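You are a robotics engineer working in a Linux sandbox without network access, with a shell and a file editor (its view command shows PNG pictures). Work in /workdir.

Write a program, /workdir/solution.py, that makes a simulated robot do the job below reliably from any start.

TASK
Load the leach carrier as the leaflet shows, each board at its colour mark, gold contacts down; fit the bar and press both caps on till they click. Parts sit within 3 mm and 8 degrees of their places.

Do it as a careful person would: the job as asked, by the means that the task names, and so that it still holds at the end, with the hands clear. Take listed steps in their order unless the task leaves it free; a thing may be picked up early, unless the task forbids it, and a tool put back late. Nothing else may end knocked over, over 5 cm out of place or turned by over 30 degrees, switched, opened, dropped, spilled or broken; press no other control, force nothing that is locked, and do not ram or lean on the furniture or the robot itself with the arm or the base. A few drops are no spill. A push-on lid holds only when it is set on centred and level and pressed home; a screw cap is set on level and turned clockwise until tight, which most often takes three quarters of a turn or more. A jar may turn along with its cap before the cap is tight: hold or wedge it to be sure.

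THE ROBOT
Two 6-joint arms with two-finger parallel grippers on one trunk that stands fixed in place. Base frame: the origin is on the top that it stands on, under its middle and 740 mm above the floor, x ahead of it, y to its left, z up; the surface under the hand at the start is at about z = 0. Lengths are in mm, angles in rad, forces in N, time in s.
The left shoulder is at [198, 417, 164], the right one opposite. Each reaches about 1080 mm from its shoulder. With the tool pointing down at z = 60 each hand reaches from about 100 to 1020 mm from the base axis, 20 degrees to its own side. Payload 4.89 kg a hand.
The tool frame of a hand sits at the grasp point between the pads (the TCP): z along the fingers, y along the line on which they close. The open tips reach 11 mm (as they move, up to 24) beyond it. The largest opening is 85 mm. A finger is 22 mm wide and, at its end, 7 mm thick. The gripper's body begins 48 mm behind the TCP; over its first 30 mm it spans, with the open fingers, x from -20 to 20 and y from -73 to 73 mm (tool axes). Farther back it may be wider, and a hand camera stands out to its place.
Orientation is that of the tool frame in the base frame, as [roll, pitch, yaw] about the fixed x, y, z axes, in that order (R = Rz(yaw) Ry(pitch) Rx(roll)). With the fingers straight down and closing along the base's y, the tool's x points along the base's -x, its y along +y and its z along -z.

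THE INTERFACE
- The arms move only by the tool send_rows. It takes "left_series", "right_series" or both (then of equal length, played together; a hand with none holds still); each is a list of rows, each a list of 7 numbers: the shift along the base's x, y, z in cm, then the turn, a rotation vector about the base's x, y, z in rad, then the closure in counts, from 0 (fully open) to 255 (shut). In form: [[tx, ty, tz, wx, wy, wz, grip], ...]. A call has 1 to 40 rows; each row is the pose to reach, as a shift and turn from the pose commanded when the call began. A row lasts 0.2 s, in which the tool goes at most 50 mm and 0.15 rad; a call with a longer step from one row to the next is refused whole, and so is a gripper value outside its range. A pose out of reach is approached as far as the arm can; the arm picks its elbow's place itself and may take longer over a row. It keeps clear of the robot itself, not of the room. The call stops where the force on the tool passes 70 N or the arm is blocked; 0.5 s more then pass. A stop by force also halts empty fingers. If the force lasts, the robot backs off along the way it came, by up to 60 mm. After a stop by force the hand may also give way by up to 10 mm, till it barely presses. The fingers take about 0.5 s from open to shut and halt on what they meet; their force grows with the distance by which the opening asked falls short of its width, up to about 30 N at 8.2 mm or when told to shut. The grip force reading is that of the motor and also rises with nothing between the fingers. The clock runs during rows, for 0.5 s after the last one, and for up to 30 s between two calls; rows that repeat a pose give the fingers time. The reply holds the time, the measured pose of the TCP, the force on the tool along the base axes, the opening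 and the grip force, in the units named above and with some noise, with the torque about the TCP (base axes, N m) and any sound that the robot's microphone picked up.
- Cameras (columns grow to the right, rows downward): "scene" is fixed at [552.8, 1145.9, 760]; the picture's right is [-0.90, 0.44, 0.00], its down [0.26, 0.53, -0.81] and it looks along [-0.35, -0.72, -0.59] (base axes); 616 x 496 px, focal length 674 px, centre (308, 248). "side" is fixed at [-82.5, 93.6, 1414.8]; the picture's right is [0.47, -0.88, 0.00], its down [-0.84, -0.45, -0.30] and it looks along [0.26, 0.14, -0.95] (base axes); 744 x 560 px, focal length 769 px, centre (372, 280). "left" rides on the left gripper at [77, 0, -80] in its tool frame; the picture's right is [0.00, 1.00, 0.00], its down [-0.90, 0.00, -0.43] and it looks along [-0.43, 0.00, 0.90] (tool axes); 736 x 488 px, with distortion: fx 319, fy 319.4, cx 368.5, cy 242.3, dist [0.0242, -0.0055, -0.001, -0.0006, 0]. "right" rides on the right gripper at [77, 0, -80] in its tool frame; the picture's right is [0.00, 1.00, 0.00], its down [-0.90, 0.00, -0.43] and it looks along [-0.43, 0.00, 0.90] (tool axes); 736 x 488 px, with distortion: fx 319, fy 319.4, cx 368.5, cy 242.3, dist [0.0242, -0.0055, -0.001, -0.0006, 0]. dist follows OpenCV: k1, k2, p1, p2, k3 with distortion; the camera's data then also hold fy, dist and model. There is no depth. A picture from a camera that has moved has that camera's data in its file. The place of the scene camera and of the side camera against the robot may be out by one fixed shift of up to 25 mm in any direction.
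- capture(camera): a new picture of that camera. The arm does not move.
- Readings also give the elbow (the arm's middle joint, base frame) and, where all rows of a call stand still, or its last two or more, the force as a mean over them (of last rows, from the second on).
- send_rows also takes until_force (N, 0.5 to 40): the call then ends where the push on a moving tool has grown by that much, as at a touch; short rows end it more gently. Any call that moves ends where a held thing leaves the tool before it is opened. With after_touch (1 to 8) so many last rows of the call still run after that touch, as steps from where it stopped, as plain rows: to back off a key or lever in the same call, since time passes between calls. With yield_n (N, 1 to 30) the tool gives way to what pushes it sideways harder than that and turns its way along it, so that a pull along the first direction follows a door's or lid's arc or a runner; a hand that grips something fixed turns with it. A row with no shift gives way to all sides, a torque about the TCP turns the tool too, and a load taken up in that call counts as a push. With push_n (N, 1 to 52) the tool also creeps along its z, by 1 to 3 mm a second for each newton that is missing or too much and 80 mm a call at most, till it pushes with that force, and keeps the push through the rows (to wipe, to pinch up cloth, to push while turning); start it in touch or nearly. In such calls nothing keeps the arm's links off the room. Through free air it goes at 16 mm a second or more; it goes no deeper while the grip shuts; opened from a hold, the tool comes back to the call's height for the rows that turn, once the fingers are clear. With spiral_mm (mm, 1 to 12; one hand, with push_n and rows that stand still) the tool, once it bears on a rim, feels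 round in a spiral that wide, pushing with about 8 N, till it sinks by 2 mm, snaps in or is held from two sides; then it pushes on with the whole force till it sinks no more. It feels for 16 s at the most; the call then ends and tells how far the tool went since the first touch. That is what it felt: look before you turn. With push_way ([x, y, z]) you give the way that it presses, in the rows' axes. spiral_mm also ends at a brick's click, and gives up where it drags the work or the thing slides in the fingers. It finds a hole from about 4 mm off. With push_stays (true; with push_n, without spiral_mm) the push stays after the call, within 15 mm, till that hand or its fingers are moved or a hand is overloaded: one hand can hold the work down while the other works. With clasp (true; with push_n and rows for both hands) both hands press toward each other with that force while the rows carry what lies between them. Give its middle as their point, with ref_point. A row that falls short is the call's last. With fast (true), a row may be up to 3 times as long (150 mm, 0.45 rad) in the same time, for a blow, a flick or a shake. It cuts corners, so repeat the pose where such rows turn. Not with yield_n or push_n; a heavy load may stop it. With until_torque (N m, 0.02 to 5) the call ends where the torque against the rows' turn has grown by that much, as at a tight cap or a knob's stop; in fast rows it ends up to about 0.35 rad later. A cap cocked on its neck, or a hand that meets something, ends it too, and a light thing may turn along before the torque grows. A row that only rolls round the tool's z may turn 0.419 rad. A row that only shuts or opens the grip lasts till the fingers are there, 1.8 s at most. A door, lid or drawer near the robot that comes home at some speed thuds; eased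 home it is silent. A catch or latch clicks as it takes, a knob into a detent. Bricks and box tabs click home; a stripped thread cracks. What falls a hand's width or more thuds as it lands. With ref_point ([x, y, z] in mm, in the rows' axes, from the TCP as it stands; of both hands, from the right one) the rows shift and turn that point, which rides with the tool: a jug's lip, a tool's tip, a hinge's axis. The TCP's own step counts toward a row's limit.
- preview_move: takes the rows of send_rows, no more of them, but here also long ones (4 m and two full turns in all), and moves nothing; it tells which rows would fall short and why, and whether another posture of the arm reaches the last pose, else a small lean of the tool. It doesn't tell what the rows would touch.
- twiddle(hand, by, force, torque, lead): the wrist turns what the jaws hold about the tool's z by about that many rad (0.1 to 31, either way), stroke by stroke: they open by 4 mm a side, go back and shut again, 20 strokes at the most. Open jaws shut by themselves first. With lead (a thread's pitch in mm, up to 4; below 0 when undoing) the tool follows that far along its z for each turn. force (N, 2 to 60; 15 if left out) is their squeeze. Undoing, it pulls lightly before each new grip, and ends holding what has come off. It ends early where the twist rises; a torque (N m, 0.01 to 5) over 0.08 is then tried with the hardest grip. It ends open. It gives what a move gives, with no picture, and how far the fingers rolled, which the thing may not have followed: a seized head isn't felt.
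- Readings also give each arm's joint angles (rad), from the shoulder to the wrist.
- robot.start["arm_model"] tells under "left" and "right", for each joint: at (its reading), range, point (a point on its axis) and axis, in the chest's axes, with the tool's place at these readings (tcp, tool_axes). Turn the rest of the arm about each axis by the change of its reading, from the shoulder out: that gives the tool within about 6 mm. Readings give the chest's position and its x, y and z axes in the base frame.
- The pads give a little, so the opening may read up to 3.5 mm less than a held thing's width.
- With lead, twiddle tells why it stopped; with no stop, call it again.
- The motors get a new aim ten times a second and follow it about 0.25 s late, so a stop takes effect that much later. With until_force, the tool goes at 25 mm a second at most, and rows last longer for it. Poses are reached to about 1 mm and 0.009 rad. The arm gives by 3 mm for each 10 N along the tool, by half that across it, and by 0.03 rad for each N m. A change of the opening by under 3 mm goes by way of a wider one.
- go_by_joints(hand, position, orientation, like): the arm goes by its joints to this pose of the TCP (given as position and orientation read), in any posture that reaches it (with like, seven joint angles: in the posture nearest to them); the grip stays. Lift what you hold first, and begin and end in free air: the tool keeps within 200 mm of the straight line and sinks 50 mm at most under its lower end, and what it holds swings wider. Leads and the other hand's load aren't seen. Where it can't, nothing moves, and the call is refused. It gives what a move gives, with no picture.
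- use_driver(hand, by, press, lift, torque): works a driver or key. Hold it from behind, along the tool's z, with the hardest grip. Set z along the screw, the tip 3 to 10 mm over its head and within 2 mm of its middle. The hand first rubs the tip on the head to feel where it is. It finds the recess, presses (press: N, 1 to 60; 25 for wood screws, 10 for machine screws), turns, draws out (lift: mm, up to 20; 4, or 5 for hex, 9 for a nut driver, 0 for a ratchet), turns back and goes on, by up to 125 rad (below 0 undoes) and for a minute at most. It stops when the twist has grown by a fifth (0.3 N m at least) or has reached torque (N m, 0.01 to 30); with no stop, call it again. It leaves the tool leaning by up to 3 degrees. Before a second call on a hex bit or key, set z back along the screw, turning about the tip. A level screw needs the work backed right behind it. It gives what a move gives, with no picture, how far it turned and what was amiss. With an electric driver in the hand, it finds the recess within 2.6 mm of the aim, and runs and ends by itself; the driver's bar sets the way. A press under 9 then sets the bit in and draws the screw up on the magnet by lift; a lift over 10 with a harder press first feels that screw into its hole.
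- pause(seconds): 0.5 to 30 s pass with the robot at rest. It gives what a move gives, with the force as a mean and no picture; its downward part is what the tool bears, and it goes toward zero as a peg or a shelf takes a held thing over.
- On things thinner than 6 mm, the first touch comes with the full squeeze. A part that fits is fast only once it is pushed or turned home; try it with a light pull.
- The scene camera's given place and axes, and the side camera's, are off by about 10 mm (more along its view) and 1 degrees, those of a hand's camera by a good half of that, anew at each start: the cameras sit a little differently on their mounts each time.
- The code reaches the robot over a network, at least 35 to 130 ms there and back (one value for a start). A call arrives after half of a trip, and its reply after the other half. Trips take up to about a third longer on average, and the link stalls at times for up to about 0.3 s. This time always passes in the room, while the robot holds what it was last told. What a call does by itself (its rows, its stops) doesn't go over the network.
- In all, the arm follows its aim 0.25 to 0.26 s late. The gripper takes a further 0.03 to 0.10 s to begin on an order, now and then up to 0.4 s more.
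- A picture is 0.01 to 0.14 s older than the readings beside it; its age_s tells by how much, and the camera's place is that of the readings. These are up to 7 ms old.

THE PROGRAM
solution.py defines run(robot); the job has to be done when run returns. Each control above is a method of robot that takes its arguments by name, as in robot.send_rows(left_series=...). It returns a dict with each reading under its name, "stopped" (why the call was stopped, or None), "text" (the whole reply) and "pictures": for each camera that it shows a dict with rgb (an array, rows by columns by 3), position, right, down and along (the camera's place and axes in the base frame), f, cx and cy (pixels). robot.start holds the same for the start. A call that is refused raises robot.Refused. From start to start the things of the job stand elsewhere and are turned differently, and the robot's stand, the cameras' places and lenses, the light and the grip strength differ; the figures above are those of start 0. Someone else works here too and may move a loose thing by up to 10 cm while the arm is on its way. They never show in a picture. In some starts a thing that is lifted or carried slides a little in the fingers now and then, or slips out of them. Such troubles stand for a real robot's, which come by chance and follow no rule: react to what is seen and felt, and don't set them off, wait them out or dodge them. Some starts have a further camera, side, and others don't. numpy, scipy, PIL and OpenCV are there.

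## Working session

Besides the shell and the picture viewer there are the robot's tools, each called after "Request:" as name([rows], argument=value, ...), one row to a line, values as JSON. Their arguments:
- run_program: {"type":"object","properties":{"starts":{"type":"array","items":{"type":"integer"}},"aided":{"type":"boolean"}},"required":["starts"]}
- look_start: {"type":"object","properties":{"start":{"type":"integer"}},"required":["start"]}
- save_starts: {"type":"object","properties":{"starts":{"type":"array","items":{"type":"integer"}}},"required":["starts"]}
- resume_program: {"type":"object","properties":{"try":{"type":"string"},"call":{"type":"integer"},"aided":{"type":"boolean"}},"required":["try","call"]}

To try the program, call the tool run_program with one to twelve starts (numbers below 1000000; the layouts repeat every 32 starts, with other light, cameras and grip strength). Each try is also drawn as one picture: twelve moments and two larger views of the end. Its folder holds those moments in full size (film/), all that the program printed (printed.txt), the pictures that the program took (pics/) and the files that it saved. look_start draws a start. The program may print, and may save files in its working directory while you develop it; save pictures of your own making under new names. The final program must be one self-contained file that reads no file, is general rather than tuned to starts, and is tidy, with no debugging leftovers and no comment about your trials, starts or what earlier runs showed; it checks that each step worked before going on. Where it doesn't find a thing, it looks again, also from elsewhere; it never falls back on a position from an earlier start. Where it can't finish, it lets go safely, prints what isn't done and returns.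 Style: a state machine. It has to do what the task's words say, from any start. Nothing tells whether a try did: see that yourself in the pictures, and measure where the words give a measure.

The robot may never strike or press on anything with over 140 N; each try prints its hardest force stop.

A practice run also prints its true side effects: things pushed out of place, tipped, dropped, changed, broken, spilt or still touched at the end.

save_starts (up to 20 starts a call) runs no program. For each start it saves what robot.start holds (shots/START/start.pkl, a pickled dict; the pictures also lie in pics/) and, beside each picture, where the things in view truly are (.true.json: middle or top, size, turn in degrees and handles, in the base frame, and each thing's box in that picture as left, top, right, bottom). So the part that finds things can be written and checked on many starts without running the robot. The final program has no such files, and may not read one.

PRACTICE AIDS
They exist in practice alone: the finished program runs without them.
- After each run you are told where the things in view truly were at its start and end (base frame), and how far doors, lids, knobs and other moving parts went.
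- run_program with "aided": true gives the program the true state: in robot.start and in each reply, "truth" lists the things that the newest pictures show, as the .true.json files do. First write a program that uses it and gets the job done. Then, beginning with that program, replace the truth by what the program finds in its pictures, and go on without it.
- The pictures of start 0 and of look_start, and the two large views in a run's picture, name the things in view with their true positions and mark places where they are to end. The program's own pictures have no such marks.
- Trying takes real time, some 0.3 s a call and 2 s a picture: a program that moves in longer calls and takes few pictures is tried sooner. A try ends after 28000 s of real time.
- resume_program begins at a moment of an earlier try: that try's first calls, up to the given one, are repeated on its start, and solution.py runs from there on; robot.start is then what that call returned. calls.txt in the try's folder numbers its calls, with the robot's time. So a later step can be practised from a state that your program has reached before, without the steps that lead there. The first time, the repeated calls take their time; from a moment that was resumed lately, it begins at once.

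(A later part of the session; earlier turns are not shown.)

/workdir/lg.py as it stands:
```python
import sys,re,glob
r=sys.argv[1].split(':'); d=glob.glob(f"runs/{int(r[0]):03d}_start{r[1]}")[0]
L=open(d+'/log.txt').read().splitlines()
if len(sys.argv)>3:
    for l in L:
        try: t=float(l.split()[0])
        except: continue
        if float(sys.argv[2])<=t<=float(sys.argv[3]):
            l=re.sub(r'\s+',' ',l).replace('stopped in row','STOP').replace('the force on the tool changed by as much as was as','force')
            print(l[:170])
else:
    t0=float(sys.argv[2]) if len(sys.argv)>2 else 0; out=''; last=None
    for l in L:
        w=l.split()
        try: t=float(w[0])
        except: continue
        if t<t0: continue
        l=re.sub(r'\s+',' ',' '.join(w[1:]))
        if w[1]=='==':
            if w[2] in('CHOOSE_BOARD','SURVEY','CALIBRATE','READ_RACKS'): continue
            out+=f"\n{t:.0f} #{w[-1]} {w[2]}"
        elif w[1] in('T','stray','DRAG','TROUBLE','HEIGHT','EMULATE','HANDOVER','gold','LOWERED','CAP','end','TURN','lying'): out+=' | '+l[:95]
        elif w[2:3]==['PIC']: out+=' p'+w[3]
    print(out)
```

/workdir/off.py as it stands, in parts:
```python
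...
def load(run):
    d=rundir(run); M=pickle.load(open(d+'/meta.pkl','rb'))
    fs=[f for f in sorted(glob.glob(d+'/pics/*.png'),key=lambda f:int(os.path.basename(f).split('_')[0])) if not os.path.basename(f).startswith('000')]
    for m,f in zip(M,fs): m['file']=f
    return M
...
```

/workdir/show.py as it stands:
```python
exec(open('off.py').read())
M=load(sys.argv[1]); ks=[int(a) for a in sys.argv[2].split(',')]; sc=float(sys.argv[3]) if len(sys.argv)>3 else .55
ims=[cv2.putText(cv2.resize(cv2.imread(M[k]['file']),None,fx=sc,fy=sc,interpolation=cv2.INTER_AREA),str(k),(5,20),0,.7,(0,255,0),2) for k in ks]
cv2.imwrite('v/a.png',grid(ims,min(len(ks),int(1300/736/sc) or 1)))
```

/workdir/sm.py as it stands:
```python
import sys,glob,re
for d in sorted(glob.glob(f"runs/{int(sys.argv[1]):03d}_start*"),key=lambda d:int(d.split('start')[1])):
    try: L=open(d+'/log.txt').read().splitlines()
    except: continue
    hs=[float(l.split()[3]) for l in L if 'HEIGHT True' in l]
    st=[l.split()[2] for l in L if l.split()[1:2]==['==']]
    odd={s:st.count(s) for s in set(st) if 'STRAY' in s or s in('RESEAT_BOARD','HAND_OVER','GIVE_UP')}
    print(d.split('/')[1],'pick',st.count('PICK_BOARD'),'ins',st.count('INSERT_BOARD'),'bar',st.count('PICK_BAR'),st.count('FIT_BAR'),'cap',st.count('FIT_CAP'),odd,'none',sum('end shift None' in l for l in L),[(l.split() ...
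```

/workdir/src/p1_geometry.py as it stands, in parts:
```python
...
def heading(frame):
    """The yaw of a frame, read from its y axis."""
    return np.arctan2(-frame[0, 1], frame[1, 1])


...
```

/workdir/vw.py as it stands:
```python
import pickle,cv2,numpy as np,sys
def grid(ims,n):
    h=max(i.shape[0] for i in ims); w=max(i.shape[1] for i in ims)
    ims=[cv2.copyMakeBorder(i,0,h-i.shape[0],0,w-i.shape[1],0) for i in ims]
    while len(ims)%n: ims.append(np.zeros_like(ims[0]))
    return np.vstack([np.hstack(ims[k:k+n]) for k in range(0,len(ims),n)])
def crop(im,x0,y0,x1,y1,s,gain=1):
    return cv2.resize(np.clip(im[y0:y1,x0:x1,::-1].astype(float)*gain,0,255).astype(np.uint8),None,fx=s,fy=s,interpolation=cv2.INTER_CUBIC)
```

Request:
run_program(starts=[24,25,26,27,28,29,30,31,13,14,15,55])

```text
start 24: the program ran to its end; ended at 782 s after 527 calls; force stops 0; side effects: none; picture: runs/036_start24/film.png
truly, at the start (base frame, mm): leach carrier middle [270.0, 196.0, 29.0], turned 168.0 degrees; green desktop board middle [361.0, 495.0, 23.0], turned 4.0 degrees; green desktop board middle [367.0, 407.0, 23.0], turned 4.0 degrees; green desktop board middle [350.0, 39.0, 23.0], turned -1.0 degrees; yellow divider middle [366.0, 429.0, 23.0], turned 4.0 degrees; blue laptop board middle [326.0, 470.0, 23.0], turned 4.0 degrees; blue laptop board middle [398.0, 475.0, 23.0], turned 4.0 degrees; blue laptop board middle [315.0, 61.0, 23.0], turned -1.0 degrees; blue laptop board middle [387.0, 60.0, 23.0], turned -1.0 degrees; blue laptop board middle [313.0, -27.0, 23.0], turned -1.0 degrees; blue laptop board middle [385.0, -28.0, 23.0], turned -1.0 degrees; yellow divider middle [350.0, 17.0, 23.0], turned -1.0 degrees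; red desktop board middle [359.0, 516.0, 23.0], turned 4.0 degrees; red desktop board middle [364.0, 451.0, 23.0], turned 4.0 degrees; red desktop board middle [349.0, -5.0, 23.0], turned -1.0 degrees; grey clamp bar middle [489.0, 194.0, 24.0], turned -82.0 degrees
truly, at the end (base frame, mm): leach carrier middle [270.0, 196.0, 29.0], turned 168.0 degrees; green desktop board middle [329.0, 183.0, 23.0], turned -102.0 degrees; green desktop board middle [347.0, 180.0, 23.0], turned -102.0 degrees; green desktop board middle [368.0, 175.0, 23.0], turned -102.0 degrees; yellow divider middle [232.0, 205.0, 23.0], turned -102.0 degrees; blue laptop board middle [262.0, 160.0, 23.0], turned -102.0 degrees; blue laptop board middle [242.0, 165.0, 23.0], turned -102.0 degrees; blue laptop board middle [258.0, 235.0, 23.0], turned -102.0 degrees; blue laptop board middle [282.0, 157.0, 23.0], turned -102.0 degrees; blue laptop board middle [297.0, 226.0, 23.0], turned -102.0 degrees; blue laptop board middle [276.0, 230.0, 23.0], turned -102.0 degrees; yellow divider middle [308.0, 187.0, 23.0], turned 78.0 degrees; red desktop board middle [211.0, 208.0, 23.0], turned -102.0 degrees; red desktop board middle [193.0, 212.0, 23.0], turned -102.0 degrees; red desktop board middle [172.0, 217.0, 23.0], turned -102.0 degrees; grey clamp bar middle [270.0, 195.0, 63.0], turned -12.0 degrees
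The carrier is loaded and closed.
calls 527 pics 68 real 603

start 25: the program ran to its end; ended at 778 s after 568 calls; force stops 0; side effects: none; picture: runs/036_start25/film.png
truly, at the start (base frame, mm): leach carrier middle [272.0, 97.0, 29.0], turned 173.0 degrees; green desktop board middle [250.0, 409.0, 23.0], turned -21.0 degrees; green desktop board middle [219.0, 326.0, 23.0], turned -21.0 degrees; green desktop board middle [317.0, -112.0, 23.0], turned -6.0 degrees; yellow divider middle [227.0, 347.0, 23.0], turned -21.0 degrees; blue laptop board middle [209.0, 401.0, 23.0], turned -21.0 degrees; blue laptop board middle [276.0, 375.0, 23.0], turned -21.0 degrees; blue laptop board middle [284.0, -86.0, 23.0], turned -6.0 degrees; blue laptop board middle [356.0, -94.0, 23.0], turned -6.0 degrees; blue laptop board middle [274.0, -174.0, 23.0], turned -6.0 degrees; blue laptop board middle [346.0, -182.0, 23.0], turned -6.0 degrees; yellow divider middle [315.0, -134.0, 23.0], turned -6.0 degrees; red desktop board middle [258.0, 429.0, 23.0], turned -21.0 degrees; red desktop board middle [235.0, 368.0, 23.0], turned -21.0 degrees; red desktop board middle [312.0, -156.0, 23.0], turned -6.0 degrees; grey clamp bar middle [457.0, 129.0, 24.0], turned -91.0 degrees
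truly, at the end (base frame, mm): leach carrier middle [272.0, 97.0, 29.0], turned 173.0 degrees; green desktop board middle [332.0, 88.0, 23.0], turned -97.0 degrees; green desktop board middle [352.0, 87.0, 23.0], turned -97.0 degrees; green desktop board middle [372.0, 85.0, 23.0], turned -97.0 degrees; yellow divider middle [312.0, 91.0, 23.0], turned 83.0 degrees; blue laptop board middle [256.0, 136.0, 23.0], turned -97.0 degrees; blue laptop board middle [277.0, 133.0, 23.0], turned -97.0 degrees; blue laptop board middle [296.0, 129.0, 23.0], turned -97.0 degrees; blue laptop board middle [248.0, 64.0, 23.0], turned -97.0 degrees; blue laptop board middle [268.0, 61.0, 23.0], turned -97.0 degrees; blue laptop board middle [287.0, 59.0, 23.0], turned -97.0 degrees; yellow divider middle [232.0, 102.0, 23.0], turned -97.0 degrees; red desktop board middle [193.0, 107.0, 23.0], turned -97.0 degrees; red desktop board middle [213.0, 104.0, 23.0], turned -97.0 degrees; red desktop board middle [173.0, 109.0, 23.0], turned -97.0 degrees; grey clamp bar middle [273.0, 96.0, 63.0], turned -7.0 degrees
PICK_BOARD: a part slipped out of the fingers
INSERT_BOARD: a part slipped out of the fingers
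The carrier is loaded and closed.
calls 568 pics 76 real 613

start 26: the program ran to its end; ended at 867 s after 604 calls; force stops 0; side effects: none; picture: runs/036_start26/film.png
truly, at the start (base frame, mm): leach carrier middle [232.0, 187.0, 29.0], turned 146.0 degrees; green desktop board middle [348.0, 472.0, 23.0], turned 4.0 degrees; green desktop board middle [353.0, 385.0, 23.0], turned 4.0 degrees; green desktop board middle [246.0, -42.0, 23.0], turned 4.0 degrees; yellow divider middle [352.0, 406.0, 23.0], turned 4.0 degrees; blue laptop board middle [313.0, 448.0, 23.0], turned 4.0 degrees; blue laptop board middle [385.0, 453.0, 23.0], turned 4.0 degrees; blue laptop board middle [209.0, -22.0, 23.0], turned 4.0 degrees; blue laptop board middle [281.0, -18.0, 23.0], turned 4.0 degrees; blue laptop board middle [214.0, -110.0, 23.0], turned 4.0 degrees; blue laptop board middle [286.0, -105.0, 23.0], turned 4.0 degrees; yellow divider middle [248.0, -64.0, 23.0], turned 4.0 degrees; red desktop board middle [347.0, 494.0, 23.0], turned 4.0 degrees; red desktop board middle [351.0, 428.0, 23.0], turned 4.0 degrees; red desktop board middle [249.0, -86.0, 23.0], turned 4.0 degrees; grey clamp bar middle [456.0, 202.0, 24.0], turned -93.0 degrees
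truly, at the end (base frame, mm): leach carrier middle [232.0, 187.0, 29.0], turned 146.0 degrees; green desktop board middle [297.0, 142.0, 23.0], turned -124.0 degrees; green desktop board middle [282.0, 154.0, 23.0], turned -124.0 degrees; green desktop board middle [315.0, 131.0, 23.0], turned -124.0 degrees; yellow divider middle [266.0, 163.0, 23.0], turned -124.0 degrees; blue laptop board middle [236.0, 227.0, 23.0], turned -124.0 degrees; blue laptop board middle [196.0, 168.0, 23.0], turned -124.0 degrees; blue laptop board middle [252.0, 216.0, 23.0], turned -124.0 degrees; blue laptop board middle [212.0, 157.0, 23.0], turned -124.0 degrees; blue laptop board middle [269.0, 206.0, 23.0], turned -124.0 degrees; blue laptop board middle [228.0, 146.0, 23.0], turned -124.0 degrees; yellow divider middle [200.0, 208.0, 23.0], turned -124.0 degrees; red desktop board middle [183.0, 220.0, 23.0], turned -124.0 degrees; red desktop board middle [165.0, 231.0, 23.0], turned -124.0 degrees; red desktop board middle [149.0, 243.0, 23.0], turned -124.0 degrees; grey clamp bar middle [232.0, 186.0, 63.0], turned -34.0 degrees
PICK_CAP: the fingers met something on their way to a part
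PICK_CAP: the fingers met something on their way to a part
PICK_CAP: the fingers met something on their way to a part
PICK_CAP: the fingers met something on their way to a part
PICK_CAP: the fingers met something on their way to a part
PICK_CAP: the fingers met something on their way to a part
PICK_CAP: the fingers met something on their way to a part
PICK_CAP: the fingers met something on their way to a part
PICK_CAP: the fingers met something on their way to a part
PICK_CAP: the fingers met something on their way to a part
PICK_CAP: the fingers met something on their way to a part
PICK_CAP: the fingers met something on their way to a part
Not done: a cap
calls 604 pics 89 real 656

start 27: the program ran to its end; ended at 718 s after 516 calls; force stops 0; side effects: none; picture: runs/036_start27/film.png
truly, at the start (base frame, mm): leach carrier middle [236.0, 138.0, 29.0], turned -157.0 degrees; green desktop board middle [398.0, 407.0, 23.0], turned -24.0 degrees; green desktop board middle [362.0, 327.0, 23.0], turned -24.0 degrees; green desktop board middle [278.0, -140.0, 23.0], turned 30.0 degrees; yellow divider middle [371.0, 347.0, 23.0], turned -24.0 degrees; blue laptop board middle [357.0, 402.0, 23.0], turned -24.0 degrees; blue laptop board middle [422.0, 372.0, 23.0], turned -24.0 degrees; blue laptop board middle [236.0, -139.0, 23.0], turned 30.0 degrees; blue laptop board middle [298.0, -104.0, 23.0], turned 30.0 degrees; blue laptop board middle [279.0, -216.0, 23.0], turned 30.0 degrees; blue laptop board middle [342.0, -180.0, 23.0], turned 30.0 degrees; yellow divider middle [289.0, -160.0, 23.0], turned 30.0 degrees; red desktop board middle [408.0, 427.0, 23.0], turned -24.0 degrees; red desktop board middle [380.0, 367.0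, 23.0], turned -24.0 degrees; red desktop board middle [300.0, -179.0, 23.0], turned 30.0 degrees; grey clamp bar middle [463.0, 120.0, 24.0], turned -90.0 degrees
truly, at the end (base frame, mm): leach carrier middle [236.0, 138.0, 29.0], turned -157.0 degrees; green desktop board middle [290.0, 160.0, 23.0], turned -67.0 degrees; green desktop board middle [310.0, 168.0, 23.0], turned -67.0 degrees; green desktop board middle [328.0, 176.0, 23.0], turned -67.0 degrees; yellow divider middle [199.0, 122.0, 23.0], turned 113.0 degrees; blue laptop board middle [231.0, 97.0, 23.0], turned -67.0 degrees; blue laptop board middle [250.0, 105.0, 23.0], turned -67.0 degrees; blue laptop board middle [221.0, 171.0, 23.0], turned -67.0 degrees; blue laptop board middle [268.0, 113.0, 23.0], turned -67.0 degrees; blue laptop board middle [240.0, 180.0, 23.0], turned -67.0 degrees; blue laptop board middle [203.0, 164.0, 23.0], turned -67.0 degrees; yellow divider middle [272.0, 153.0, 23.0], turned -67.0 degrees; red desktop board middle [162.0, 107.0, 23.0], turned -67.0 degrees; red desktop board middle [180.0, 114.0, 23.0], turned -67.0 degrees; red desktop board middle [143.0, 100.0, 23.0], turned -67.0 degrees; grey clamp bar middle [235.0, 138.0, 63.0], turned 23.0 degrees
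The carrier is loaded and closed.
calls 516 pics 72 real 550

start 28: the program ran to its end; ended at 864 s after 602 calls; force stops 0; side effects: none; picture: runs/036_start28/film.png
truly, at the start (base frame, mm): leach carrier middle [245.0, 103.0, 29.0], turned 24.0 degrees; green desktop board middle [346.0, 389.0, 23.0], turned -10.0 degrees; green desktop board middle [331.0, 302.0, 23.0], turned -10.0 degrees; green desktop board middle [313.0, -99.0, 23.0], turned -10.0 degrees; yellow divider middle [335.0, 324.0, 23.0], turned -10.0 degrees; blue laptop board middle [307.0, 373.0, 23.0], turned -10.0 degrees; blue laptop board middle [378.0, 361.0, 23.0], turned -10.0 degrees; blue laptop board middle [281.0, -72.0, 23.0], turned -10.0 degrees; blue laptop board middle [352.0, -84.0, 23.0], turned -10.0 degrees; blue laptop board middle [267.0, -158.0, 23.0], turned -10.0 degrees; blue laptop board middle [338.0, -171.0, 23.0], turned -10.0 degrees; yellow divider middle [309.0, -121.0, 23.0], turned -10.0 degrees; red desktop board middle [350.0, 411.0, 23.0], turned -10.0 degrees; red desktop board middle [339.0, 346.0, 23.0], turned -10.0 degrees; red desktop board middle [306.0, -143.0, 23.0], turned -10.0 degrees; grey clamp bar middle [463.0, 94.0, 24.0], turned -98.0 degrees
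truly, at the end (base frame, mm): leach carrier middle [244.0, 103.0, 29.0], turned 24.0 degrees; green desktop board middle [172.0, 72.0, 23.0], turned 114.0 degrees; green desktop board middle [190.0, 78.0, 23.0], turned 114.0 degrees; green desktop board middle [153.0, 63.0, 23.0], turned 114.0 degrees; yellow divider middle [208.0, 86.0, 23.0], turned -66.0 degrees; blue laptop board middle [277.0, 78.0, 23.0], turned 114.0 degrees; blue laptop board middle [212.0, 127.0, 23.0], turned 114.0 degrees; blue laptop board middle [248.0, 145.0, 23.0], turned 114.0 degrees; blue laptop board middle [230.0, 136.0, 23.0], turned 114.0 degrees; blue laptop board middle [259.0, 70.0, 23.0], turned 114.0 degrees; blue laptop board middle [241.0, 61.0, 23.0], turned 114.0 degrees; yellow divider middle [282.0, 119.0, 23.0], turned 114.0 degrees; red desktop board middle [299.0, 128.0, 23.0], turned 114.0 degrees; red desktop board middle [318.0, 135.0, 23.0], turned 114.0 degrees; red desktop board middle [336.0, 144.0, 23.0], turned 114.0 degrees; grey clamp bar middle [245.0, 103.0, 63.0], turned 24.0 degrees
INSERT_BOARD: a part slipped out of the fingers
PICK_BOARD: the fingers met something on their way to a part
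The carrier is loaded and closed.
calls 602 pics 80 real 695

start 29: the program ran to its end; ended at 798 s after 594 calls; force stops 0; side effects: none; picture: runs/036_start29/film.png
truly, at the start (base frame, mm): leach carrier middle [272.0, 169.0, 29.0], turned -93.0 degrees; green desktop board middle [372.0, 461.0, 23.0], turned -6.0 degrees; green desktop board middle [364.0, 373.0, 23.0], turned -6.0 degrees; green desktop board middle [269.0, -41.0, 23.0], turned -6.0 degrees; yellow divider middle [366.0, 395.0, 23.0], turned -6.0 degrees; blue laptop board middle [334.0, 442.0, 23.0], turned -6.0 degrees; blue laptop board middle [406.0, 435.0, 23.0], turned -6.0 degrees; blue laptop board middle [235.0, -15.0, 23.0], turned -6.0 degrees; blue laptop board middle [307.0, -23.0, 23.0], turned -6.0 degrees; blue laptop board middle [226.0, -103.0, 23.0], turned -6.0 degrees; blue laptop board middle [298.0, -110.0, 23.0], turned -6.0 degrees; yellow divider middle [267.0, -63.0, 23.0], turned -6.0 degrees; red desktop board middle [374.0, 483.0, 23.0], turned -6.0 degrees; red desktop board middle [368.0, 417.0, 23.0], turned -6.0 degrees; red desktop board middle [264.0, -85.0, 23.0], turned -6.0 degrees; grey clamp bar middle [405.0, 146.0, 24.0], turned -90.0 degrees
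truly, at the end (base frame, mm): leach carrier middle [271.0, 170.0, 29.0], turned -93.0 degrees; green desktop board middle [276.0, 250.0, 23.0], turned -3.0 degrees; green desktop board middle [273.0, 230.0, 23.0], turned -3.0 degrees; green desktop board middle [276.0, 269.0, 23.0], turned -3.0 degrees; yellow divider middle [273.0, 211.0, 23.0], turned 177.0 degrees; blue laptop board middle [308.0, 167.0, 23.0], turned -3.0 degrees; blue laptop board middle [307.0, 187.0, 23.0], turned -3.0 degrees; blue laptop board middle [307.0, 147.0, 23.0], turned -3.0 degrees; blue laptop board middle [237.0, 191.0, 23.0], turned -3.0 degrees; blue laptop board middle [236.0, 171.0, 23.0], turned -3.0 degrees; blue laptop board middle [235.0, 152.0, 23.0], turned -3.0 degrees; yellow divider middle [270.0, 131.0, 23.0], turned -3.0 degrees; red desktop board middle [268.0, 111.0, 23.0], turned -3.0 degrees; red desktop board middle [266.0, 89.0, 23.0], turned -3.0 degrees; red desktop board middle [266.0, 70.0, 23.0], turned -3.0 degrees; grey clamp bar middle [272.0, 170.0, 63.0], turned -93.0 degrees
PICK_BOARD: a part slipped out of the fingers
PICK_BOARD: a part slipped out of the fingers
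PICK_CAP: a cap is not where it was
The carrier is loaded and closed.
calls 594 pics 83 real 636

start 30: the program ran to its end; ended at 763 s after 492 calls; force stops 0; side effects: none; picture: runs/036_start30/film.png
truly, at the start (base frame, mm): leach carrier middle [218.0, 181.0, 29.0], turned 24.0 degrees; green desktop board middle [318.0, 432.0, 23.0], turned 8.0 degrees; green desktop board middle [330.0, 345.0, 23.0], turned 8.0 degrees; green desktop board middle [320.0, -48.0, 23.0], turned -7.0 degrees; yellow divider middle [327.0, 367.0, 23.0], turned 8.0 degrees; blue laptop board middle [286.0, 406.0, 23.0], turned 8.0 degrees; blue laptop board middle [357.0, 415.0, 23.0], turned 8.0 degrees; blue laptop board middle [287.0, -22.0, 23.0], turned -7.0 degrees; blue laptop board middle [359.0, -30.0, 23.0], turned -7.0 degrees; blue laptop board middle [277.0, -109.0, 23.0], turned -7.0 degrees; blue laptop board middle [349.0, -118.0, 23.0], turned -7.0 degrees; yellow divider middle [318.0, -70.0, 23.0], turned -7.0 degrees; red desktop board middle [315.0, 454.0, 23.0], turned 8.0 degrees; red desktop board middle [324.0, 389.0, 23.0], turned 8.0 degrees; red desktop board middle [315.0, -92.0, 23.0], turned -7.0 degrees; grey clamp bar middle [442.0, 117.0, 24.0], turned -85.0 degrees
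truly, at the end (base frame, mm): leach carrier middle [218.0, 181.0, 29.0], turned 24.0 degrees; green desktop board middle [164.0, 157.0, 23.0], turned 114.0 degrees; green desktop board middle [144.0, 150.0, 23.0], turned 114.0 degrees; green desktop board middle [127.0, 140.0, 23.0], turned 114.0 degrees; yellow divider middle [255.0, 197.0, 23.0], turned 114.0 degrees; blue laptop board middle [251.0, 155.0, 23.0], turned 114.0 degrees; blue laptop board middle [185.0, 206.0, 23.0], turned 114.0 degrees; blue laptop board middle [222.0, 222.0, 23.0], turned 114.0 degrees; blue laptop board middle [204.0, 214.0, 23.0], turned 114.0 degrees; blue laptop board middle [232.0, 148.0, 23.0], turned 113.0 degrees; blue laptop board middle [214.0, 140.0, 23.0], turned 114.0 degrees; yellow divider middle [182.0, 165.0, 23.0], turned -66.0 degrees; red desktop board middle [273.0, 205.0, 23.0], turned 114.0 degrees; red desktop board middle [292.0, 213.0, 23.0], turned 114.0 degrees; red desktop board middle [309.0, 221.0, 23.0], turned 114.0 degrees; grey clamp bar middle [219.0, 181.0, 63.0], turned 24.0 degrees
The carrier is loaded and closed.
calls 492 pics 69 real 616

start 31: the program ran to its end; ended at 687 s after 494 calls; force stops 0; side effects: none; picture: runs/036_start31/film.png
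truly, at the start (base frame, mm): leach carrier middle [335.0, 121.0, 29.0], turned -90.0 degrees; green desktop board middle [249.0, 386.0, 23.0], turned -6.0 degrees; green desktop board middle [241.0, 298.0, 23.0], turned -6.0 degrees; green desktop board middle [321.0, -118.0, 23.0], turned -20.0 degrees; yellow divider middle [243.0, 320.0, 23.0], turned -6.0 degrees; blue laptop board middle [211.0, 367.0, 23.0], turned -6.0 degrees; blue laptop board middle [283.0, 360.0, 23.0], turned -6.0 degrees; blue laptop board middle [295.0, -85.0, 23.0], turned -20.0 degrees; blue laptop board middle [363.0, -109.0, 23.0], turned -20.0 degrees; blue laptop board middle [265.0, -168.0, 23.0], turned -20.0 degrees; blue laptop board middle [333.0, -192.0, 23.0], turned -20.0 degrees; yellow divider middle [314.0, -139.0, 23.0], turned -20.0 degrees; red desktop board middle [251.0, 408.0, 23.0], turned -6.0 degrees; red desktop board middle [245.0, 342.0, 23.0], turned -6.0 degrees; red desktop board middle [306.0, -159.0, 23.0], turned -20.0 degrees; grey clamp bar middle [465.0, 164.0, 24.0], turned 82.0 degrees
truly, at the end (base frame, mm): leach carrier middle [335.0, 121.0, 29.0], turned -90.0 degrees; green desktop board middle [334.0, 202.0, 23.0], turned 0.0 degrees; green desktop board middle [335.0, 182.0, 23.0], turned 0.0 degrees; green desktop board middle [334.0, 221.0, 23.0], turned 0.0 degrees; yellow divider middle [335.0, 83.0, 23.0], turned -180.0 degrees; blue laptop board middle [300.0, 123.0, 23.0], turned 0.0 degrees; blue laptop board middle [298.0, 143.0, 23.0], turned 0.0 degrees; blue laptop board middle [371.0, 122.0, 23.0], turned 0.0 degrees; blue laptop board middle [371.0, 100.0, 23.0], turned 0.0 degrees; blue laptop board middle [299.0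, 101.0, 23.0], turned 0.0 degrees; blue laptop board middle [372.0, 142.0, 23.0], turned 0.0 degrees; yellow divider middle [336.0, 163.0, 23.0], turned -180.0 degrees; red desktop board middle [335.0, 63.0, 23.0], turned 0.0 degrees; red desktop board middle [335.0, 41.0, 23.0], turned 0.0 degrees; red desktop board middle [335.0, 22.0, 23.0], turned 0.0 degrees; grey clamp bar middle [335.0, 122.0, 63.0], turned 90.0 degrees
The carrier is loaded and closed.
calls 494 pics 69 real 533

start 13: the program ran to its end; ended at 894 s after 642 calls; force stops 0; side effects: none; picture: runs/036_start13/film.png
truly, at the start (base frame, mm): leach carrier middle [227.0, 79.0, 29.0], turned -166.0 degrees; green desktop board middle [326.0, 387.0, 23.0], turned -26.0 degrees; green desktop board middle [288.0, 309.0, 23.0], turned -26.0 degrees; green desktop board middle [321.0, -116.0, 23.0], turned 1.0 degrees; yellow divider middle [297.0, 328.0, 23.0], turned -26.0 degrees; blue laptop board middle [284.0, 384.0, 23.0], turned -26.0 degrees; blue laptop board middle [349.0, 352.0, 23.0], turned -26.0 degrees; blue laptop board middle [284.0, -95.0, 23.0], turned 1.0 degrees; blue laptop board middle [356.0, -94.0, 23.0], turned 1.0 degrees; blue laptop board middle [286.0, -183.0, 23.0], turned 1.0 degrees; blue laptop board middle [358.0, -182.0, 23.0], turned 1.0 degrees; yellow divider middle [321.0, -138.0, 23.0], turned 1.0 degrees; red desktop board middle [336.0, 407.0, 23.0], turned -26.0 degrees; red desktop board middle [307.0, 348.0, 23.0], turned -26.0 degrees; red desktop board middle [322.0, -160.0, 23.0], turned 1.0 degrees; grey clamp bar middle [453.0, 105.0, 24.0], turned -93.0 degrees
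truly, at the end (base frame, mm): leach carrier middle [227.0, 78.0, 29.0], turned -166.0 degrees; green desktop board middle [286.0, 93.0, 23.0], turned -76.0 degrees; green desktop board middle [305.0, 99.0, 23.0], turned 104.0 degrees; green desktop board middle [325.0, 103.0, 23.0], turned -76.0 degrees; yellow divider middle [189.0, 68.0, 23.0], turned 104.0 degrees; blue laptop board middle [238.0, 118.0, 23.0], turned -76.0 degrees; blue laptop board middle [217.0, 38.0, 23.0], turned -76.0 degrees; blue laptop board middle [256.0, 48.0, 23.0], turned -76.0 degrees; blue laptop board middle [235.0, 44.0, 23.0], turned -76.0 degrees; blue laptop board middle [219.0, 114.0, 23.0], turned -76.0 degrees; blue laptop board middle [200.0, 108.0, 23.0], turned -76.0 degrees; yellow divider middle [267.0, 89.0, 23.0], turned -76.0 degrees; red desktop board middle [150.0, 59.0, 23.0], turned -76.0 degrees; red desktop board middle [169.0, 64.0, 23.0], turned -76.0 degrees; red desktop board middle [131.0, 53.0, 23.0], turned -76.0 degrees; grey clamp bar middle [495.0, 102.0, 12.0], turned -89.0 degrees
PICK_BOARD: the fingers met something on their way to a part
PICK_BAR: a part slipped out of the fingers
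PICK_BAR: the bar is not where it was
CHECK_BAR: the bar is not on its posts
CHECK_BAR: the bar is not on its posts
PICK_BAR: the bar is not where it was
CHECK_BAR: the bar is not on its posts
CHECK_BAR: the bar is not on its posts
PICK_BAR: the bar is not where it was
PICK_BAR: the bar is not where it was
PICK_BAR: the bar is not where it was
CHECK_BAR: the bar is not on its posts
PICK_BAR: the bar is not where it was
Not done: the bar, a cap, a cap
calls 642 pics 116 real 690

start 14: the program ran to its end; ended at 793 s after 512 calls; force stops 0; side effects: none; picture: runs/036_start14/film.png
truly, at the start (base frame, mm): leach carrier middle [222.0, 176.0, 29.0], turned 18.0 degrees; green desktop board middle [233.0, 424.0, 23.0], turned 13.0 degrees; green desktop board middle [253.0, 338.0, 23.0], turned 13.0 degrees; green desktop board middle [277.0, -71.0, 23.0], turned 8.0 degrees; yellow divider middle [248.0, 359.0, 23.0], turned 13.0 degrees; blue laptop board middle [203.0, 394.0, 23.0], turned 13.0 degrees; blue laptop board middle [273.0, 410.0, 23.0], turned 13.0 degrees; blue laptop board middle [238.0, -54.0, 23.0], turned 8.0 degrees; blue laptop board middle [309.0, -44.0, 23.0], turned 8.0 degrees; blue laptop board middle [250.0, -141.0, 23.0], turned 8.0 degrees; blue laptop board middle [321.0, -131.0, 23.0], turned 8.0 degrees; yellow divider middle [280.0, -93.0, 23.0], turned 8.0 degrees; red desktop board middle [228.0, 445.0, 23.0], turned 13.0 degrees; red desktop board middle [243.0, 381.0, 23.0], turned 13.0 degrees; red desktop board middle [283.0, -115.0, 23.0], turned 8.0 degrees; grey clamp bar middle [430.0, 145.0, 24.0], turned -88.0 degrees
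truly, at the end (base frame, mm): leach carrier middle [222.0, 176.0, 29.0], turned 18.0 degrees; green desktop board middle [166.0, 157.0, 23.0], turned 108.0 degrees; green desktop board middle [145.0, 152.0, 23.0], turned 108.0 degrees; green desktop board middle [127.0, 145.0, 23.0], turned 108.0 degrees; yellow divider middle [184.0, 164.0, 23.0], turned -72.0 degrees; blue laptop board middle [234.0, 142.0, 23.0], turned 108.0 degrees; blue laptop board middle [251.0, 148.0, 23.0], turned 108.0 degrees; blue laptop board middle [211.0, 210.0, 23.0], turned 108.0 degrees; blue laptop board middle [192.0, 204.0, 23.0], turned 108.0 degrees; blue laptop board middle [214.0, 135.0, 23.0], turned 108.0 degrees; blue laptop board middle [230.0, 216.0, 23.0], turned 108.0 degrees; yellow divider middle [260.0, 189.0, 23.0], turned 108.0 degrees; red desktop board middle [298.0, 201.0, 23.0], turned 108.0 degrees; red desktop board middle [279.0, 194.0, 23.0], turned 108.0 degrees; red desktop board middle [317.0, 206.0, 23.0], turned 108.0 degrees; grey clamp bar middle [221.0, 175.0, 63.0], turned 18.0 degrees
The carrier is loaded and closed.
calls 512 pics 73 real 627

start 15: the program ran to its end; ended at 842 s after 588 calls; force stops 0; side effects: none; picture: runs/036_start15/film.png
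truly, at the start (base frame, mm): leach carrier middle [237.0, 116.0, 29.0], turned -79.0 degrees; green desktop board middle [256.0, 423.0, 23.0], turned -5.0 degrees; green desktop board middle [249.0, 335.0, 23.0], turned -5.0 degrees; green desktop board middle [393.0, -110.0, 23.0], turned 4.0 degrees; yellow divider middle [251.0, 357.0, 23.0], turned -5.0 degrees; blue laptop board middle [218.0, 404.0, 23.0], turned -5.0 degrees; blue laptop board middle [290.0, 398.0, 23.0], turned -5.0 degrees; blue laptop board middle [356.0, -90.0, 23.0], turned 4.0 degrees; blue laptop board middle [428.0, -85.0, 23.0], turned 4.0 degrees; blue laptop board middle [362.0, -178.0, 23.0], turned 4.0 degrees; blue laptop board middle [434.0, -173.0, 23.0], turned 4.0 degrees; yellow divider middle [395.0, -132.0, 23.0], turned 4.0 degrees; red desktop board middle [258.0, 445.0, 23.0], turned -5.0 degrees; red desktop board middle [252.0, 379.0, 23.0], turned -5.0 degrees; red desktop board middle [396.0, -154.0, 23.0], turned 4.0 degrees; grey clamp bar middle [406.0, 97.0, 24.0], turned 77.0 degrees
truly, at the end (base frame, mm): leach carrier middle [237.0, 116.0, 29.0], turned -79.0 degrees; green desktop board middle [222.0, 195.0, 23.0], turned 11.0 degrees; green desktop board middle [226.0, 175.0, 23.0], turned 11.0 degrees; green desktop board middle [220.0, 214.0, 23.0], turned 11.0 degrees; yellow divider middle [245.0, 76.0, 23.0], turned -169.0 degrees; blue laptop board middle [202.0, 109.0, 23.0], turned 11.0 degrees; blue laptop board middle [199.0, 130.0, 23.0], turned 11.0 degrees; blue laptop board middle [269.0, 142.0, 23.0], turned 11.0 degrees; blue laptop board middle [276.0, 103.0, 23.0], turned 11.0 degrees; blue laptop board middle [205.0, 90.0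, 23.0], turned 11.0 degrees; blue laptop board middle [273.0, 123.0, 23.0], turned 11.0 degrees; yellow divider middle [231.0, 155.0, 23.0], turned 11.0 degrees; red desktop board middle [248.0, 57.0, 23.0], turned 11.0 degrees; red desktop board middle [252.0, 37.0, 23.0], turned 11.0 degrees; red desktop board middle [256.0, 18.0, 23.0], turned 11.0 degrees; grey clamp bar middle [237.0, 115.0, 63.0], turned 101.0 degrees
The carrier is loaded and closed.
calls 588 pics 71 real 629

start 55: the program ran to its end; ended at 711 s after 554 calls; force stops 0; side effects: none; picture: runs/036_start55/film.png
truly, at the start (base frame, mm): leach carrier middle [228.0, 108.0, 29.0], turned -81.0 degrees; green desktop board middle [335.0, 404.0, 23.0], turned -3.0 degrees; green desktop board middle [331.0, 316.0, 23.0], turned -3.0 degrees; green desktop board middle [379.0, -135.0, 23.0], turned -25.0 degrees; yellow divider middle [332.0, 338.0, 23.0], turned -3.0 degrees; blue laptop board middle [298.0, 383.0, 23.0], turned -3.0 degrees; blue laptop board middle [370.0, 380.0, 23.0], turned -3.0 degrees; blue laptop board middle [355.0, -100.0, 23.0], turned -25.0 degrees; blue laptop board middle [420.0, -130.0, 23.0], turned -25.0 degrees; blue laptop board middle [318.0, -179.0, 23.0], turned -25.0 degrees; blue laptop board middle [383.0, -210.0, 23.0], turned -25.0 degrees; yellow divider middle [369.0, -155.0, 23.0], turned -25.0 degrees; red desktop board middle [336.0, 426.0, 23.0], turned -3.0 degrees; red desktop board middle [333.0, 360.0, 23.0], turned -3.0 degrees; red desktop board middle [360.0, -175.0, 23.0], turned -25.0 degrees; grey clamp bar middle [416.0, 121.0, 24.0], turned 83.0 degrees
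truly, at the end (base frame, mm): leach carrier middle [228.0, 107.0, 29.0], turned -81.0 degrees; green desktop board middle [216.0, 185.0, 23.0], turned 9.0 degrees; green desktop board middle [218.0, 166.0, 23.0], turned 9.0 degrees; green desktop board middle [213.0, 206.0, 23.0], turned 9.0 degrees; yellow divider middle [235.0, 67.0, 23.0], turned -171.0 degrees; blue laptop board middle [263.0, 112.0, 23.0], turned 9.0 degrees; blue laptop board middle [260.0, 132.0, 23.0], turned 9.0 degrees; blue laptop board middle [189.0, 121.0, 23.0], turned 9.0 degrees; blue laptop board middle [266.0, 93.0, 23.0], turned 9.0 degrees; blue laptop board middle [196.0, 82.0, 23.0], turned 9.0 degrees; blue laptop board middle [192.0, 101.0, 23.0], turned 9.0 degrees; yellow divider middle [222.0, 146.0, 23.0], turned -171.0 degrees; red desktop board middle [237.0, 48.0, 23.0], turned 9.0 degrees; red desktop board middle [241.0, 28.0, 23.0], turned 9.0 degrees; red desktop board middle [244.0, 8.0, 23.0], turned 9.0 degrees; grey clamp bar middle [228.0, 107.0, 63.0], turned 99.0 degrees
The carrier is loaded and closed.
calls 554 pics 69 real 566
```

```bash
cd /workdir; python3 sm.py 36; grep -n "PICK_CAP" runs/036_start26/log.txt | head -5; python3 lg.py 36:26 690 760 | head -70
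```

```text
036_start13 pick 15 ins 14 bar 12 0 cap 0 {'RESEAT_BOARD': 2} none 1 [('353.3', "PICK_BOARD Trouble('the fingers met something on their way t"), ('615.3', "PICK_BAR Dropped('a part slipped out of the fingers')"), ('632.4', "PICK_BAR Trouble('the bar is not where it was')"), ('663.3', "CHECK_BAR Trouble('the bar is not on its posts')"), ('694.3', "CHECK_BAR Trouble('the bar is not on its posts')"), ('713.0', "PICK_BAR Trouble('the bar is not where it was')")]
036_start14 pick 14 ins 14 bar 1 1 cap 2 {'RESEAT_BOARD': 1} none 0 []
036_start15 pick 14 ins 14 bar 1 1 cap 2 {'RESEAT_BOARD': 4} none 0 []
036_start24 pick 14 ins 14 bar 1 1 cap 2 {'RESEAT_BOARD': 1} none 0 []
036_start25 pick 15 ins 15 bar 1 1 cap 2 {'LIFT_STRAY': 1, 'HAND_OVER': 1, 'FIND_STRAY': 2} none 0 [('117.4', "PICK_BOARD Dropped('a part slipped out of the fingers')"), ('193.4', "INSERT_BOARD Dropped('a part slipped out of the fingers')")]
036_start26 pick 14 ins 14 bar 1 1 cap 1 {} none 0 [('691.3', "PICK_CAP Trouble('the fingers met something on their way to "), ('707.7', "PICK_CAP Trouble('the fingers met something on their way to "), ('722.6', "PICK_CAP Trouble('the fingers met something on their way to "), ('737.7', "PICK_CAP Trouble('the fingers met something on their way to "), ('752.5', "PICK_CAP Trouble('the fingers met something on their way to "), ('767.4', "PICK_CAP Trouble('the fingers met something on their way to ")]
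036_start27 pick 15 ins 14 bar 1 1 cap 2 {} none 0 []
036_start28 pick 15 ins 15 bar 1 1 cap 2 {'PINCH_STRAY': 1, 'RESEAT_BOARD': 3, 'FIND_STRAY': 1} none 2 [('170.4', "INSERT_BOARD Dropped('a part slipped out of the fingers')"), ('430.5', "PICK_BOARD Trouble('the fingers met something on their way t")]
036_start29 pick 14 ins 14 bar 1 1 cap 2 {'FIND_STRAY': 3, 'LIFT_STRAY': 1, 'PINCH_STRAY': 1, 'DRAG_STRAY': 1, 'HAND_OVER': 1} none 0 [('361.8', "PICK_BOARD Dropped('a part slipped out of the fingers')"), ('454.2', "PICK_BOARD Dropped('a part slipped out of the fingers')"), ('707.9', "PICK_CAP Trouble('a cap is not where it was')")]
036_start30 pick 14 ins 14 bar 1 1 cap 2 {} none 0 []
036_start31 pick 14 ins 14 bar 1 1 cap 2 {'RESEAT_BOARD': 1} none 1 []
036_start55 pick 14 ins 14 bar 1 1 cap 2 {} none 0 []
613:  637.8 == PICK_CAP after call 428
648:  679.6 == PICK_CAP after call 455
658:  691.3 TROUBLE PICK_CAP Trouble('the fingers met something on their way to a part')
659:  691.3 == PICK_CAP after call 464
673:  707.7 TROUBLE PICK_CAP Trouble('the fingers met something on their way to a part')
 691.3 #464 mv r 10 [492.7, -158.8, 34.2] F [0.6, 0.5, 0.2] [0.01, -0.04, 0.01] gap 34.0 0.0 {'until_force': 6.0} STOP 8 (right hand): forceked; the commanded pose now l 
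 691.3 TROUBLE PICK_CAP Trouble('the fingers met something on their way to a part')
 691.3 == PICK_CAP after call 464
 692.9 #465 mv r 5 [492.2, -159.5, 114.8] F [0.0, 0.0, -1.4] [-0.02, 0.04, 0.01] gap 34.0 0.1 
 696.3 #467 mv r 14 [350.8, -469.4, 380.2] F [0.0, 0.8, -0.4] [0.01, -0.05, 0.01] gap 34.0 0.0 
 697.8 #469 mv l 4 [150.1, 179.9, 640.2] F [0.0, -0.1, 0.3] [0.01, 0.03, 0.01] gap 85.0 0.2 
 697.8 #470 PIC 67 left ['views', 'overviews']
 697.8 cap? [ 489. -160. 0.] 1.34 0.83 0.77
 697.8 cap? [ 591. -315. 0.] 0.8 0.63 0.0
 701.9 #473 mv r 14 [489.3, -161.8, 97.7] F [0.1, 0.3, -0.2] [0.01, 0.0, -0.04] gap 60.3 0.1 
 701.9 #474 PIC 68 right ['pick_cap', 'run']
 701.9 cap [ 492.62 -158.18 0. ] 1.0
 703.7 #475 mv r 5 [492.9, -156.7, 44.8] F [0.0, 0.3, -0.8] [-0.01, 0.0, 0.0] gap 34.1 0.1 
 705.1 #476 mv r 4 [492.5, -158.5, 43.7] F [0.8, -0.4, 0.3] [0.03, -0.02, -0.01] gap 34.1 0.0 
 705.1 settled 2 [-0.05 -0.23 -0.86] [-3.6 3. -3.6]
 707.7 #477 mv r 9 [493.0, -157.2, 28.7] F [0.2, 0.1, 0.8] [-0.01, 0.0, 0.05] gap 34.1 0.0 {'until_force': 6.0} STOP 9 (right hand): forceked; the commanded pose now l 
 707.7 TROUBLE PICK_CAP Trouble('the fingers met something on their way to a part')
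 707.7 == PICK_CAP after call 477
 709.5 #478 mv r 6 [492.0, -158.3, 115.8] F [0.1, 0.5, 0.7] [0.04, 0.01, 0.0] gap 34.1 0.1 
 712.9 #480 mv r 14 [350.7, -468.8, 378.8] F [0.0, -0.8, -0.1] [0.0, 0.01, 0.03] gap 34.1 0.2 
 714.4 #482 mv l 4 [150.1, 179.9, 640.2] F [-0.7, 0.2, 0.0] [-0.03, 0.0, -0.03] gap 85.0 0.1 
 714.4 #483 PIC 69 left ['views', 'overviews']
 714.4 cap? [ 490. -160. 0.] 1.4 0.84 0.8
 718.7 #486 mv r 14 [488.5, -161.2, 96.4] F [-0.7, 0.3, 0.2] [0.03, -0.03, 0.04] gap 60.1 0.1 
 718.7 #487 PIC 70 right ['pick_cap', 'run']
 718.7 cap [ 492.39 -158.65 0. ] 0.99
 720.4 #488 mv r 5 [492.6, -158.2, 45.8] F [1.3, 1.3, -0.3] [-0.05, -0.01, 0.02] gap 33.7 0.1 
 720.4 settled 1 [0.26 0.41 1.24] [ 1.6 2. -3.6]
 722.6 #489 mv r 10 [492.9, -158.6, 33.7] F [0.7, 0.9, 0.3] [-0.09, 0.0, 0.0] gap 33.7 0.0 {'until_force': 6.0} STOP 8 (right hand): forceked; the commanded pose now l 
 722.6 TROUBLE PICK_CAP Trouble('the fingers met something on their way to a part')
 722.6 == PICK_CAP after call 489
 724.2 #490 mv r 5 [492.6, -158.1, 115.6] F [0.4, -0.1, 0.1] [0.03, -0.06, 0.04] gap 33.7 0.0 
 727.7 #492 mv r 14 [350.7, -470.9, 378.4] F [-0.5, -0.2, 0.8] [-0.04, 0.03, 0.0] gap 33.7 0.1 
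 729.1 #494 mv l 4 [150.2, 179.8, 640.2] F [-0.1, 0.7, 0.6] [0.0, 0.0, 0.0] gap 85.0 0.0 
 729.1 #495 PIC 71 left ['views', 'overviews']
 729.1 cap? [ 489. -160. 0.] 1.47 0.84 0.86
 733.5 #498 mv r 14 [488.5, -160.4, 96.7] F [0.3, 0.5, 0.7] [0.02, -0.03, 0.03] gap 60.3 0.1 
 733.5 #499 PIC 72 right ['pick_cap', 'run']
 733.5 cap [ 492.42 -158.49 0. ] 0.99
 735.2 #500 mv r 5 [492.6, -157.9, 45.2] F [0.6, 0.8, 0.5] [0.02, 0.0, -0.04] gap 34.1 0.1 
 735.2 settled 1 [0.23 0.55 0.64] [ 1.6 2. -1.6]
 737.7 #501 mv r 10 [493.2, -157.3, 30.7] F [-0.4, 0.0, 0.4] [-0.01, 0.03, -0.02] gap 34.1 0.0 {'until_force': 6.0} STOP 10 (right hand): forceked; the commanded pose now
 737.7 TROUBLE PICK_CAP Trouble('the fingers met something on their way to a part')
 737.7 == PICK_CAP after call 501
 739.5 #502 mv r 6 [493.1, -157.8, 115.9] F [0.1, -0.7, 0.2] [0.02, 0.02, 0.0] gap 34.1 0.0 
 742.9 #504 mv r 14 [350.1, -469.8, 379.7] F [-0.7, -0.2, -0.8] [0.0, 0.0, 0.04] gap 34.1 0.0 
 744.4 #506 mv l 4 [150.2, 179.9, 640.2] F [-0.3, -0.1, 0.2] [0.02, -0.01, 0.0] gap 85.0 0.1 
 744.4 #507 PIC 73 left ['views', 'overviews']
 744.4 cap? [ 490. -160. 0.] 1.42 0.83 0.81
 748.4 #510 mv r 14 [490.3, -160.1, 96.6] F [0.1, 0.2, 0.3] [-0.02, -0.01, 0.01] gap 59.8 0.0 
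 748.4 #511 PIC 74 right ['pick_cap', 'run']
 748.4 cap [ 492.5 -158.53 0. ] 1.0
 750.1 #512 mv r 5 [492.0, -158.9, 44.8] F [0.5, 1.5, -0.4] [-0.03, -0.02, 0.04] gap 34.0 0.2 
 750.1 settled 1 [-0.5 -0.33 0.24] [-1.6 -0. -1.6]
 752.5 #513 mv r 10 [491.8, -158.5, 33.1] F [-0.2, 1.6, 0.4] [-0.11, 0.05, 0.01] gap 34.0 0.0 {'until_force': 6.0} STOP 9 (right hand): forceked; the commanded pose now l
 752.5 TROUBLE PICK_CAP Trouble('the fingers met something on their way to a part')
 752.5 == PICK_CAP after call 513
 754.0 #514 mv r 5 [490.9, -159.4, 115.0] F [0.0, 0.2, 0.4] [0.01, 0.01, -0.01] gap 34.0 0.0 
 757.5 #516 mv r 14 [350.9, -470.1, 379.3] F [-1.1, -0.3, -0.2] [-0.04, -0.05, -0.04] gap 34.0 0.1 
 758.9 #518 mv l 4 [150.2, 179.8, 640.2] F [-0.8, -0.8, 0.2] [0.01, 0.0, 0.02] gap 85.0 0.0 
 758.9 #519 PIC 75 left ['views', 'overviews']
 758.9 cap? [ 490. -160. 0.] 1.43 0.83 0.84
 758.9 cap? [604. 310. 0.] 0.46 0.06 0.32
```

View /workdir/runs/036_start26/film.png

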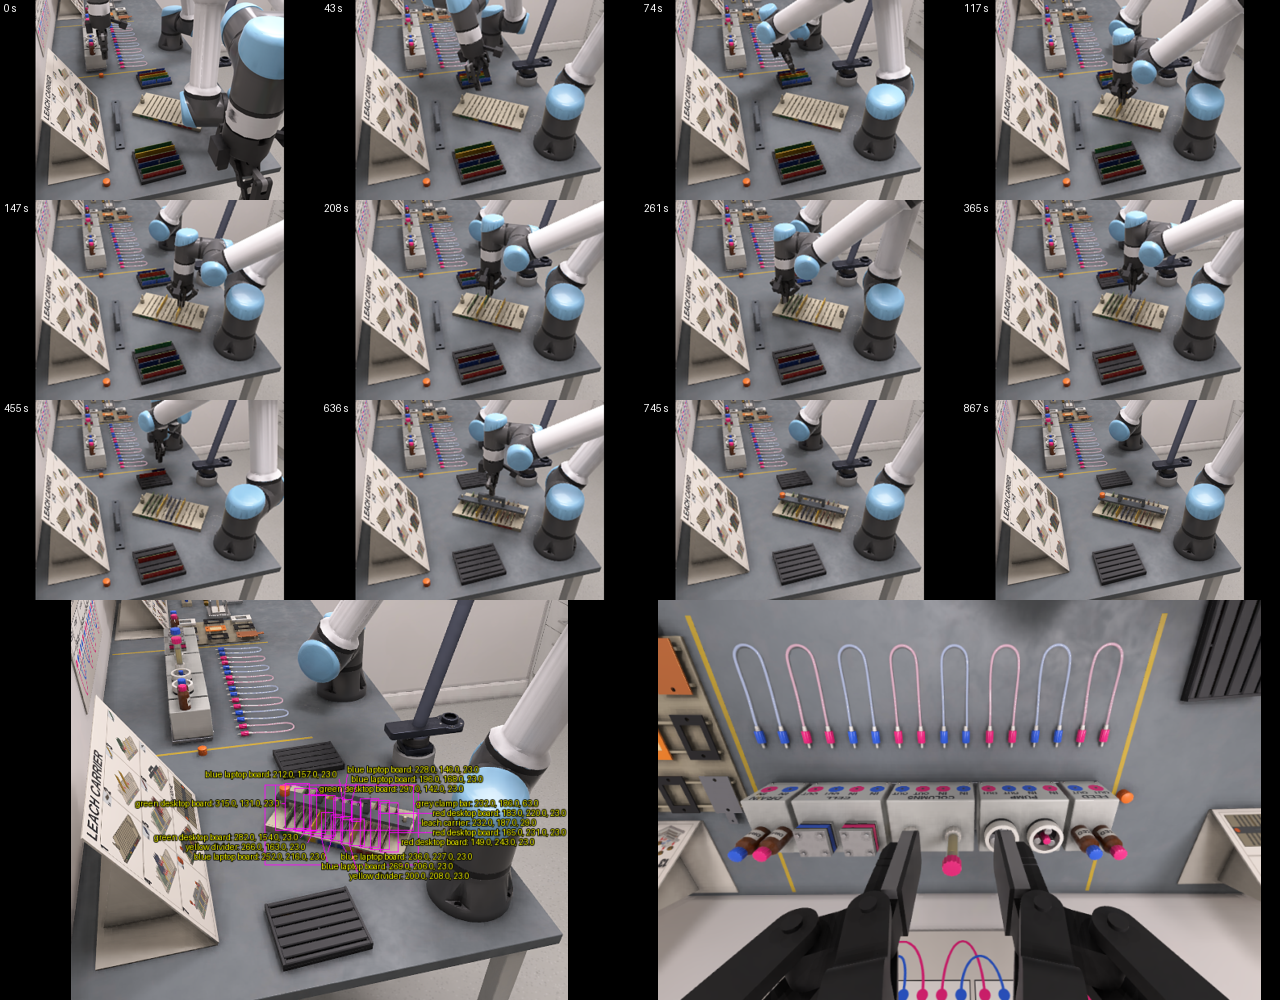

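```bash
cd /workdir; python3 show.py 36:26 67,68 0.88; python3 - <<'E'
exec(open('off.py').read())
M=load('36:26')
for k in (68,70): print(M[k]['tool'], np.degrees(heading(M[k]['tool'])))
E
```

```text
[[  -1.      -0.004   -0.005  489.3  ]
 [  -0.004    1.      -0.002 -161.8  ]
 [   0.005   -0.002   -1.      97.7  ]
 [   0.       0.       0.       1.   ]] 0.20630014807696778
[[  -1.      -0.004    0.002  488.5  ]
 [  -0.004    1.      -0.002 -161.2  ]
 [  -0.002   -0.002   -1.      96.4  ]
 [   0.       0.       0.       1.   ]] 0.20566138325719965
```

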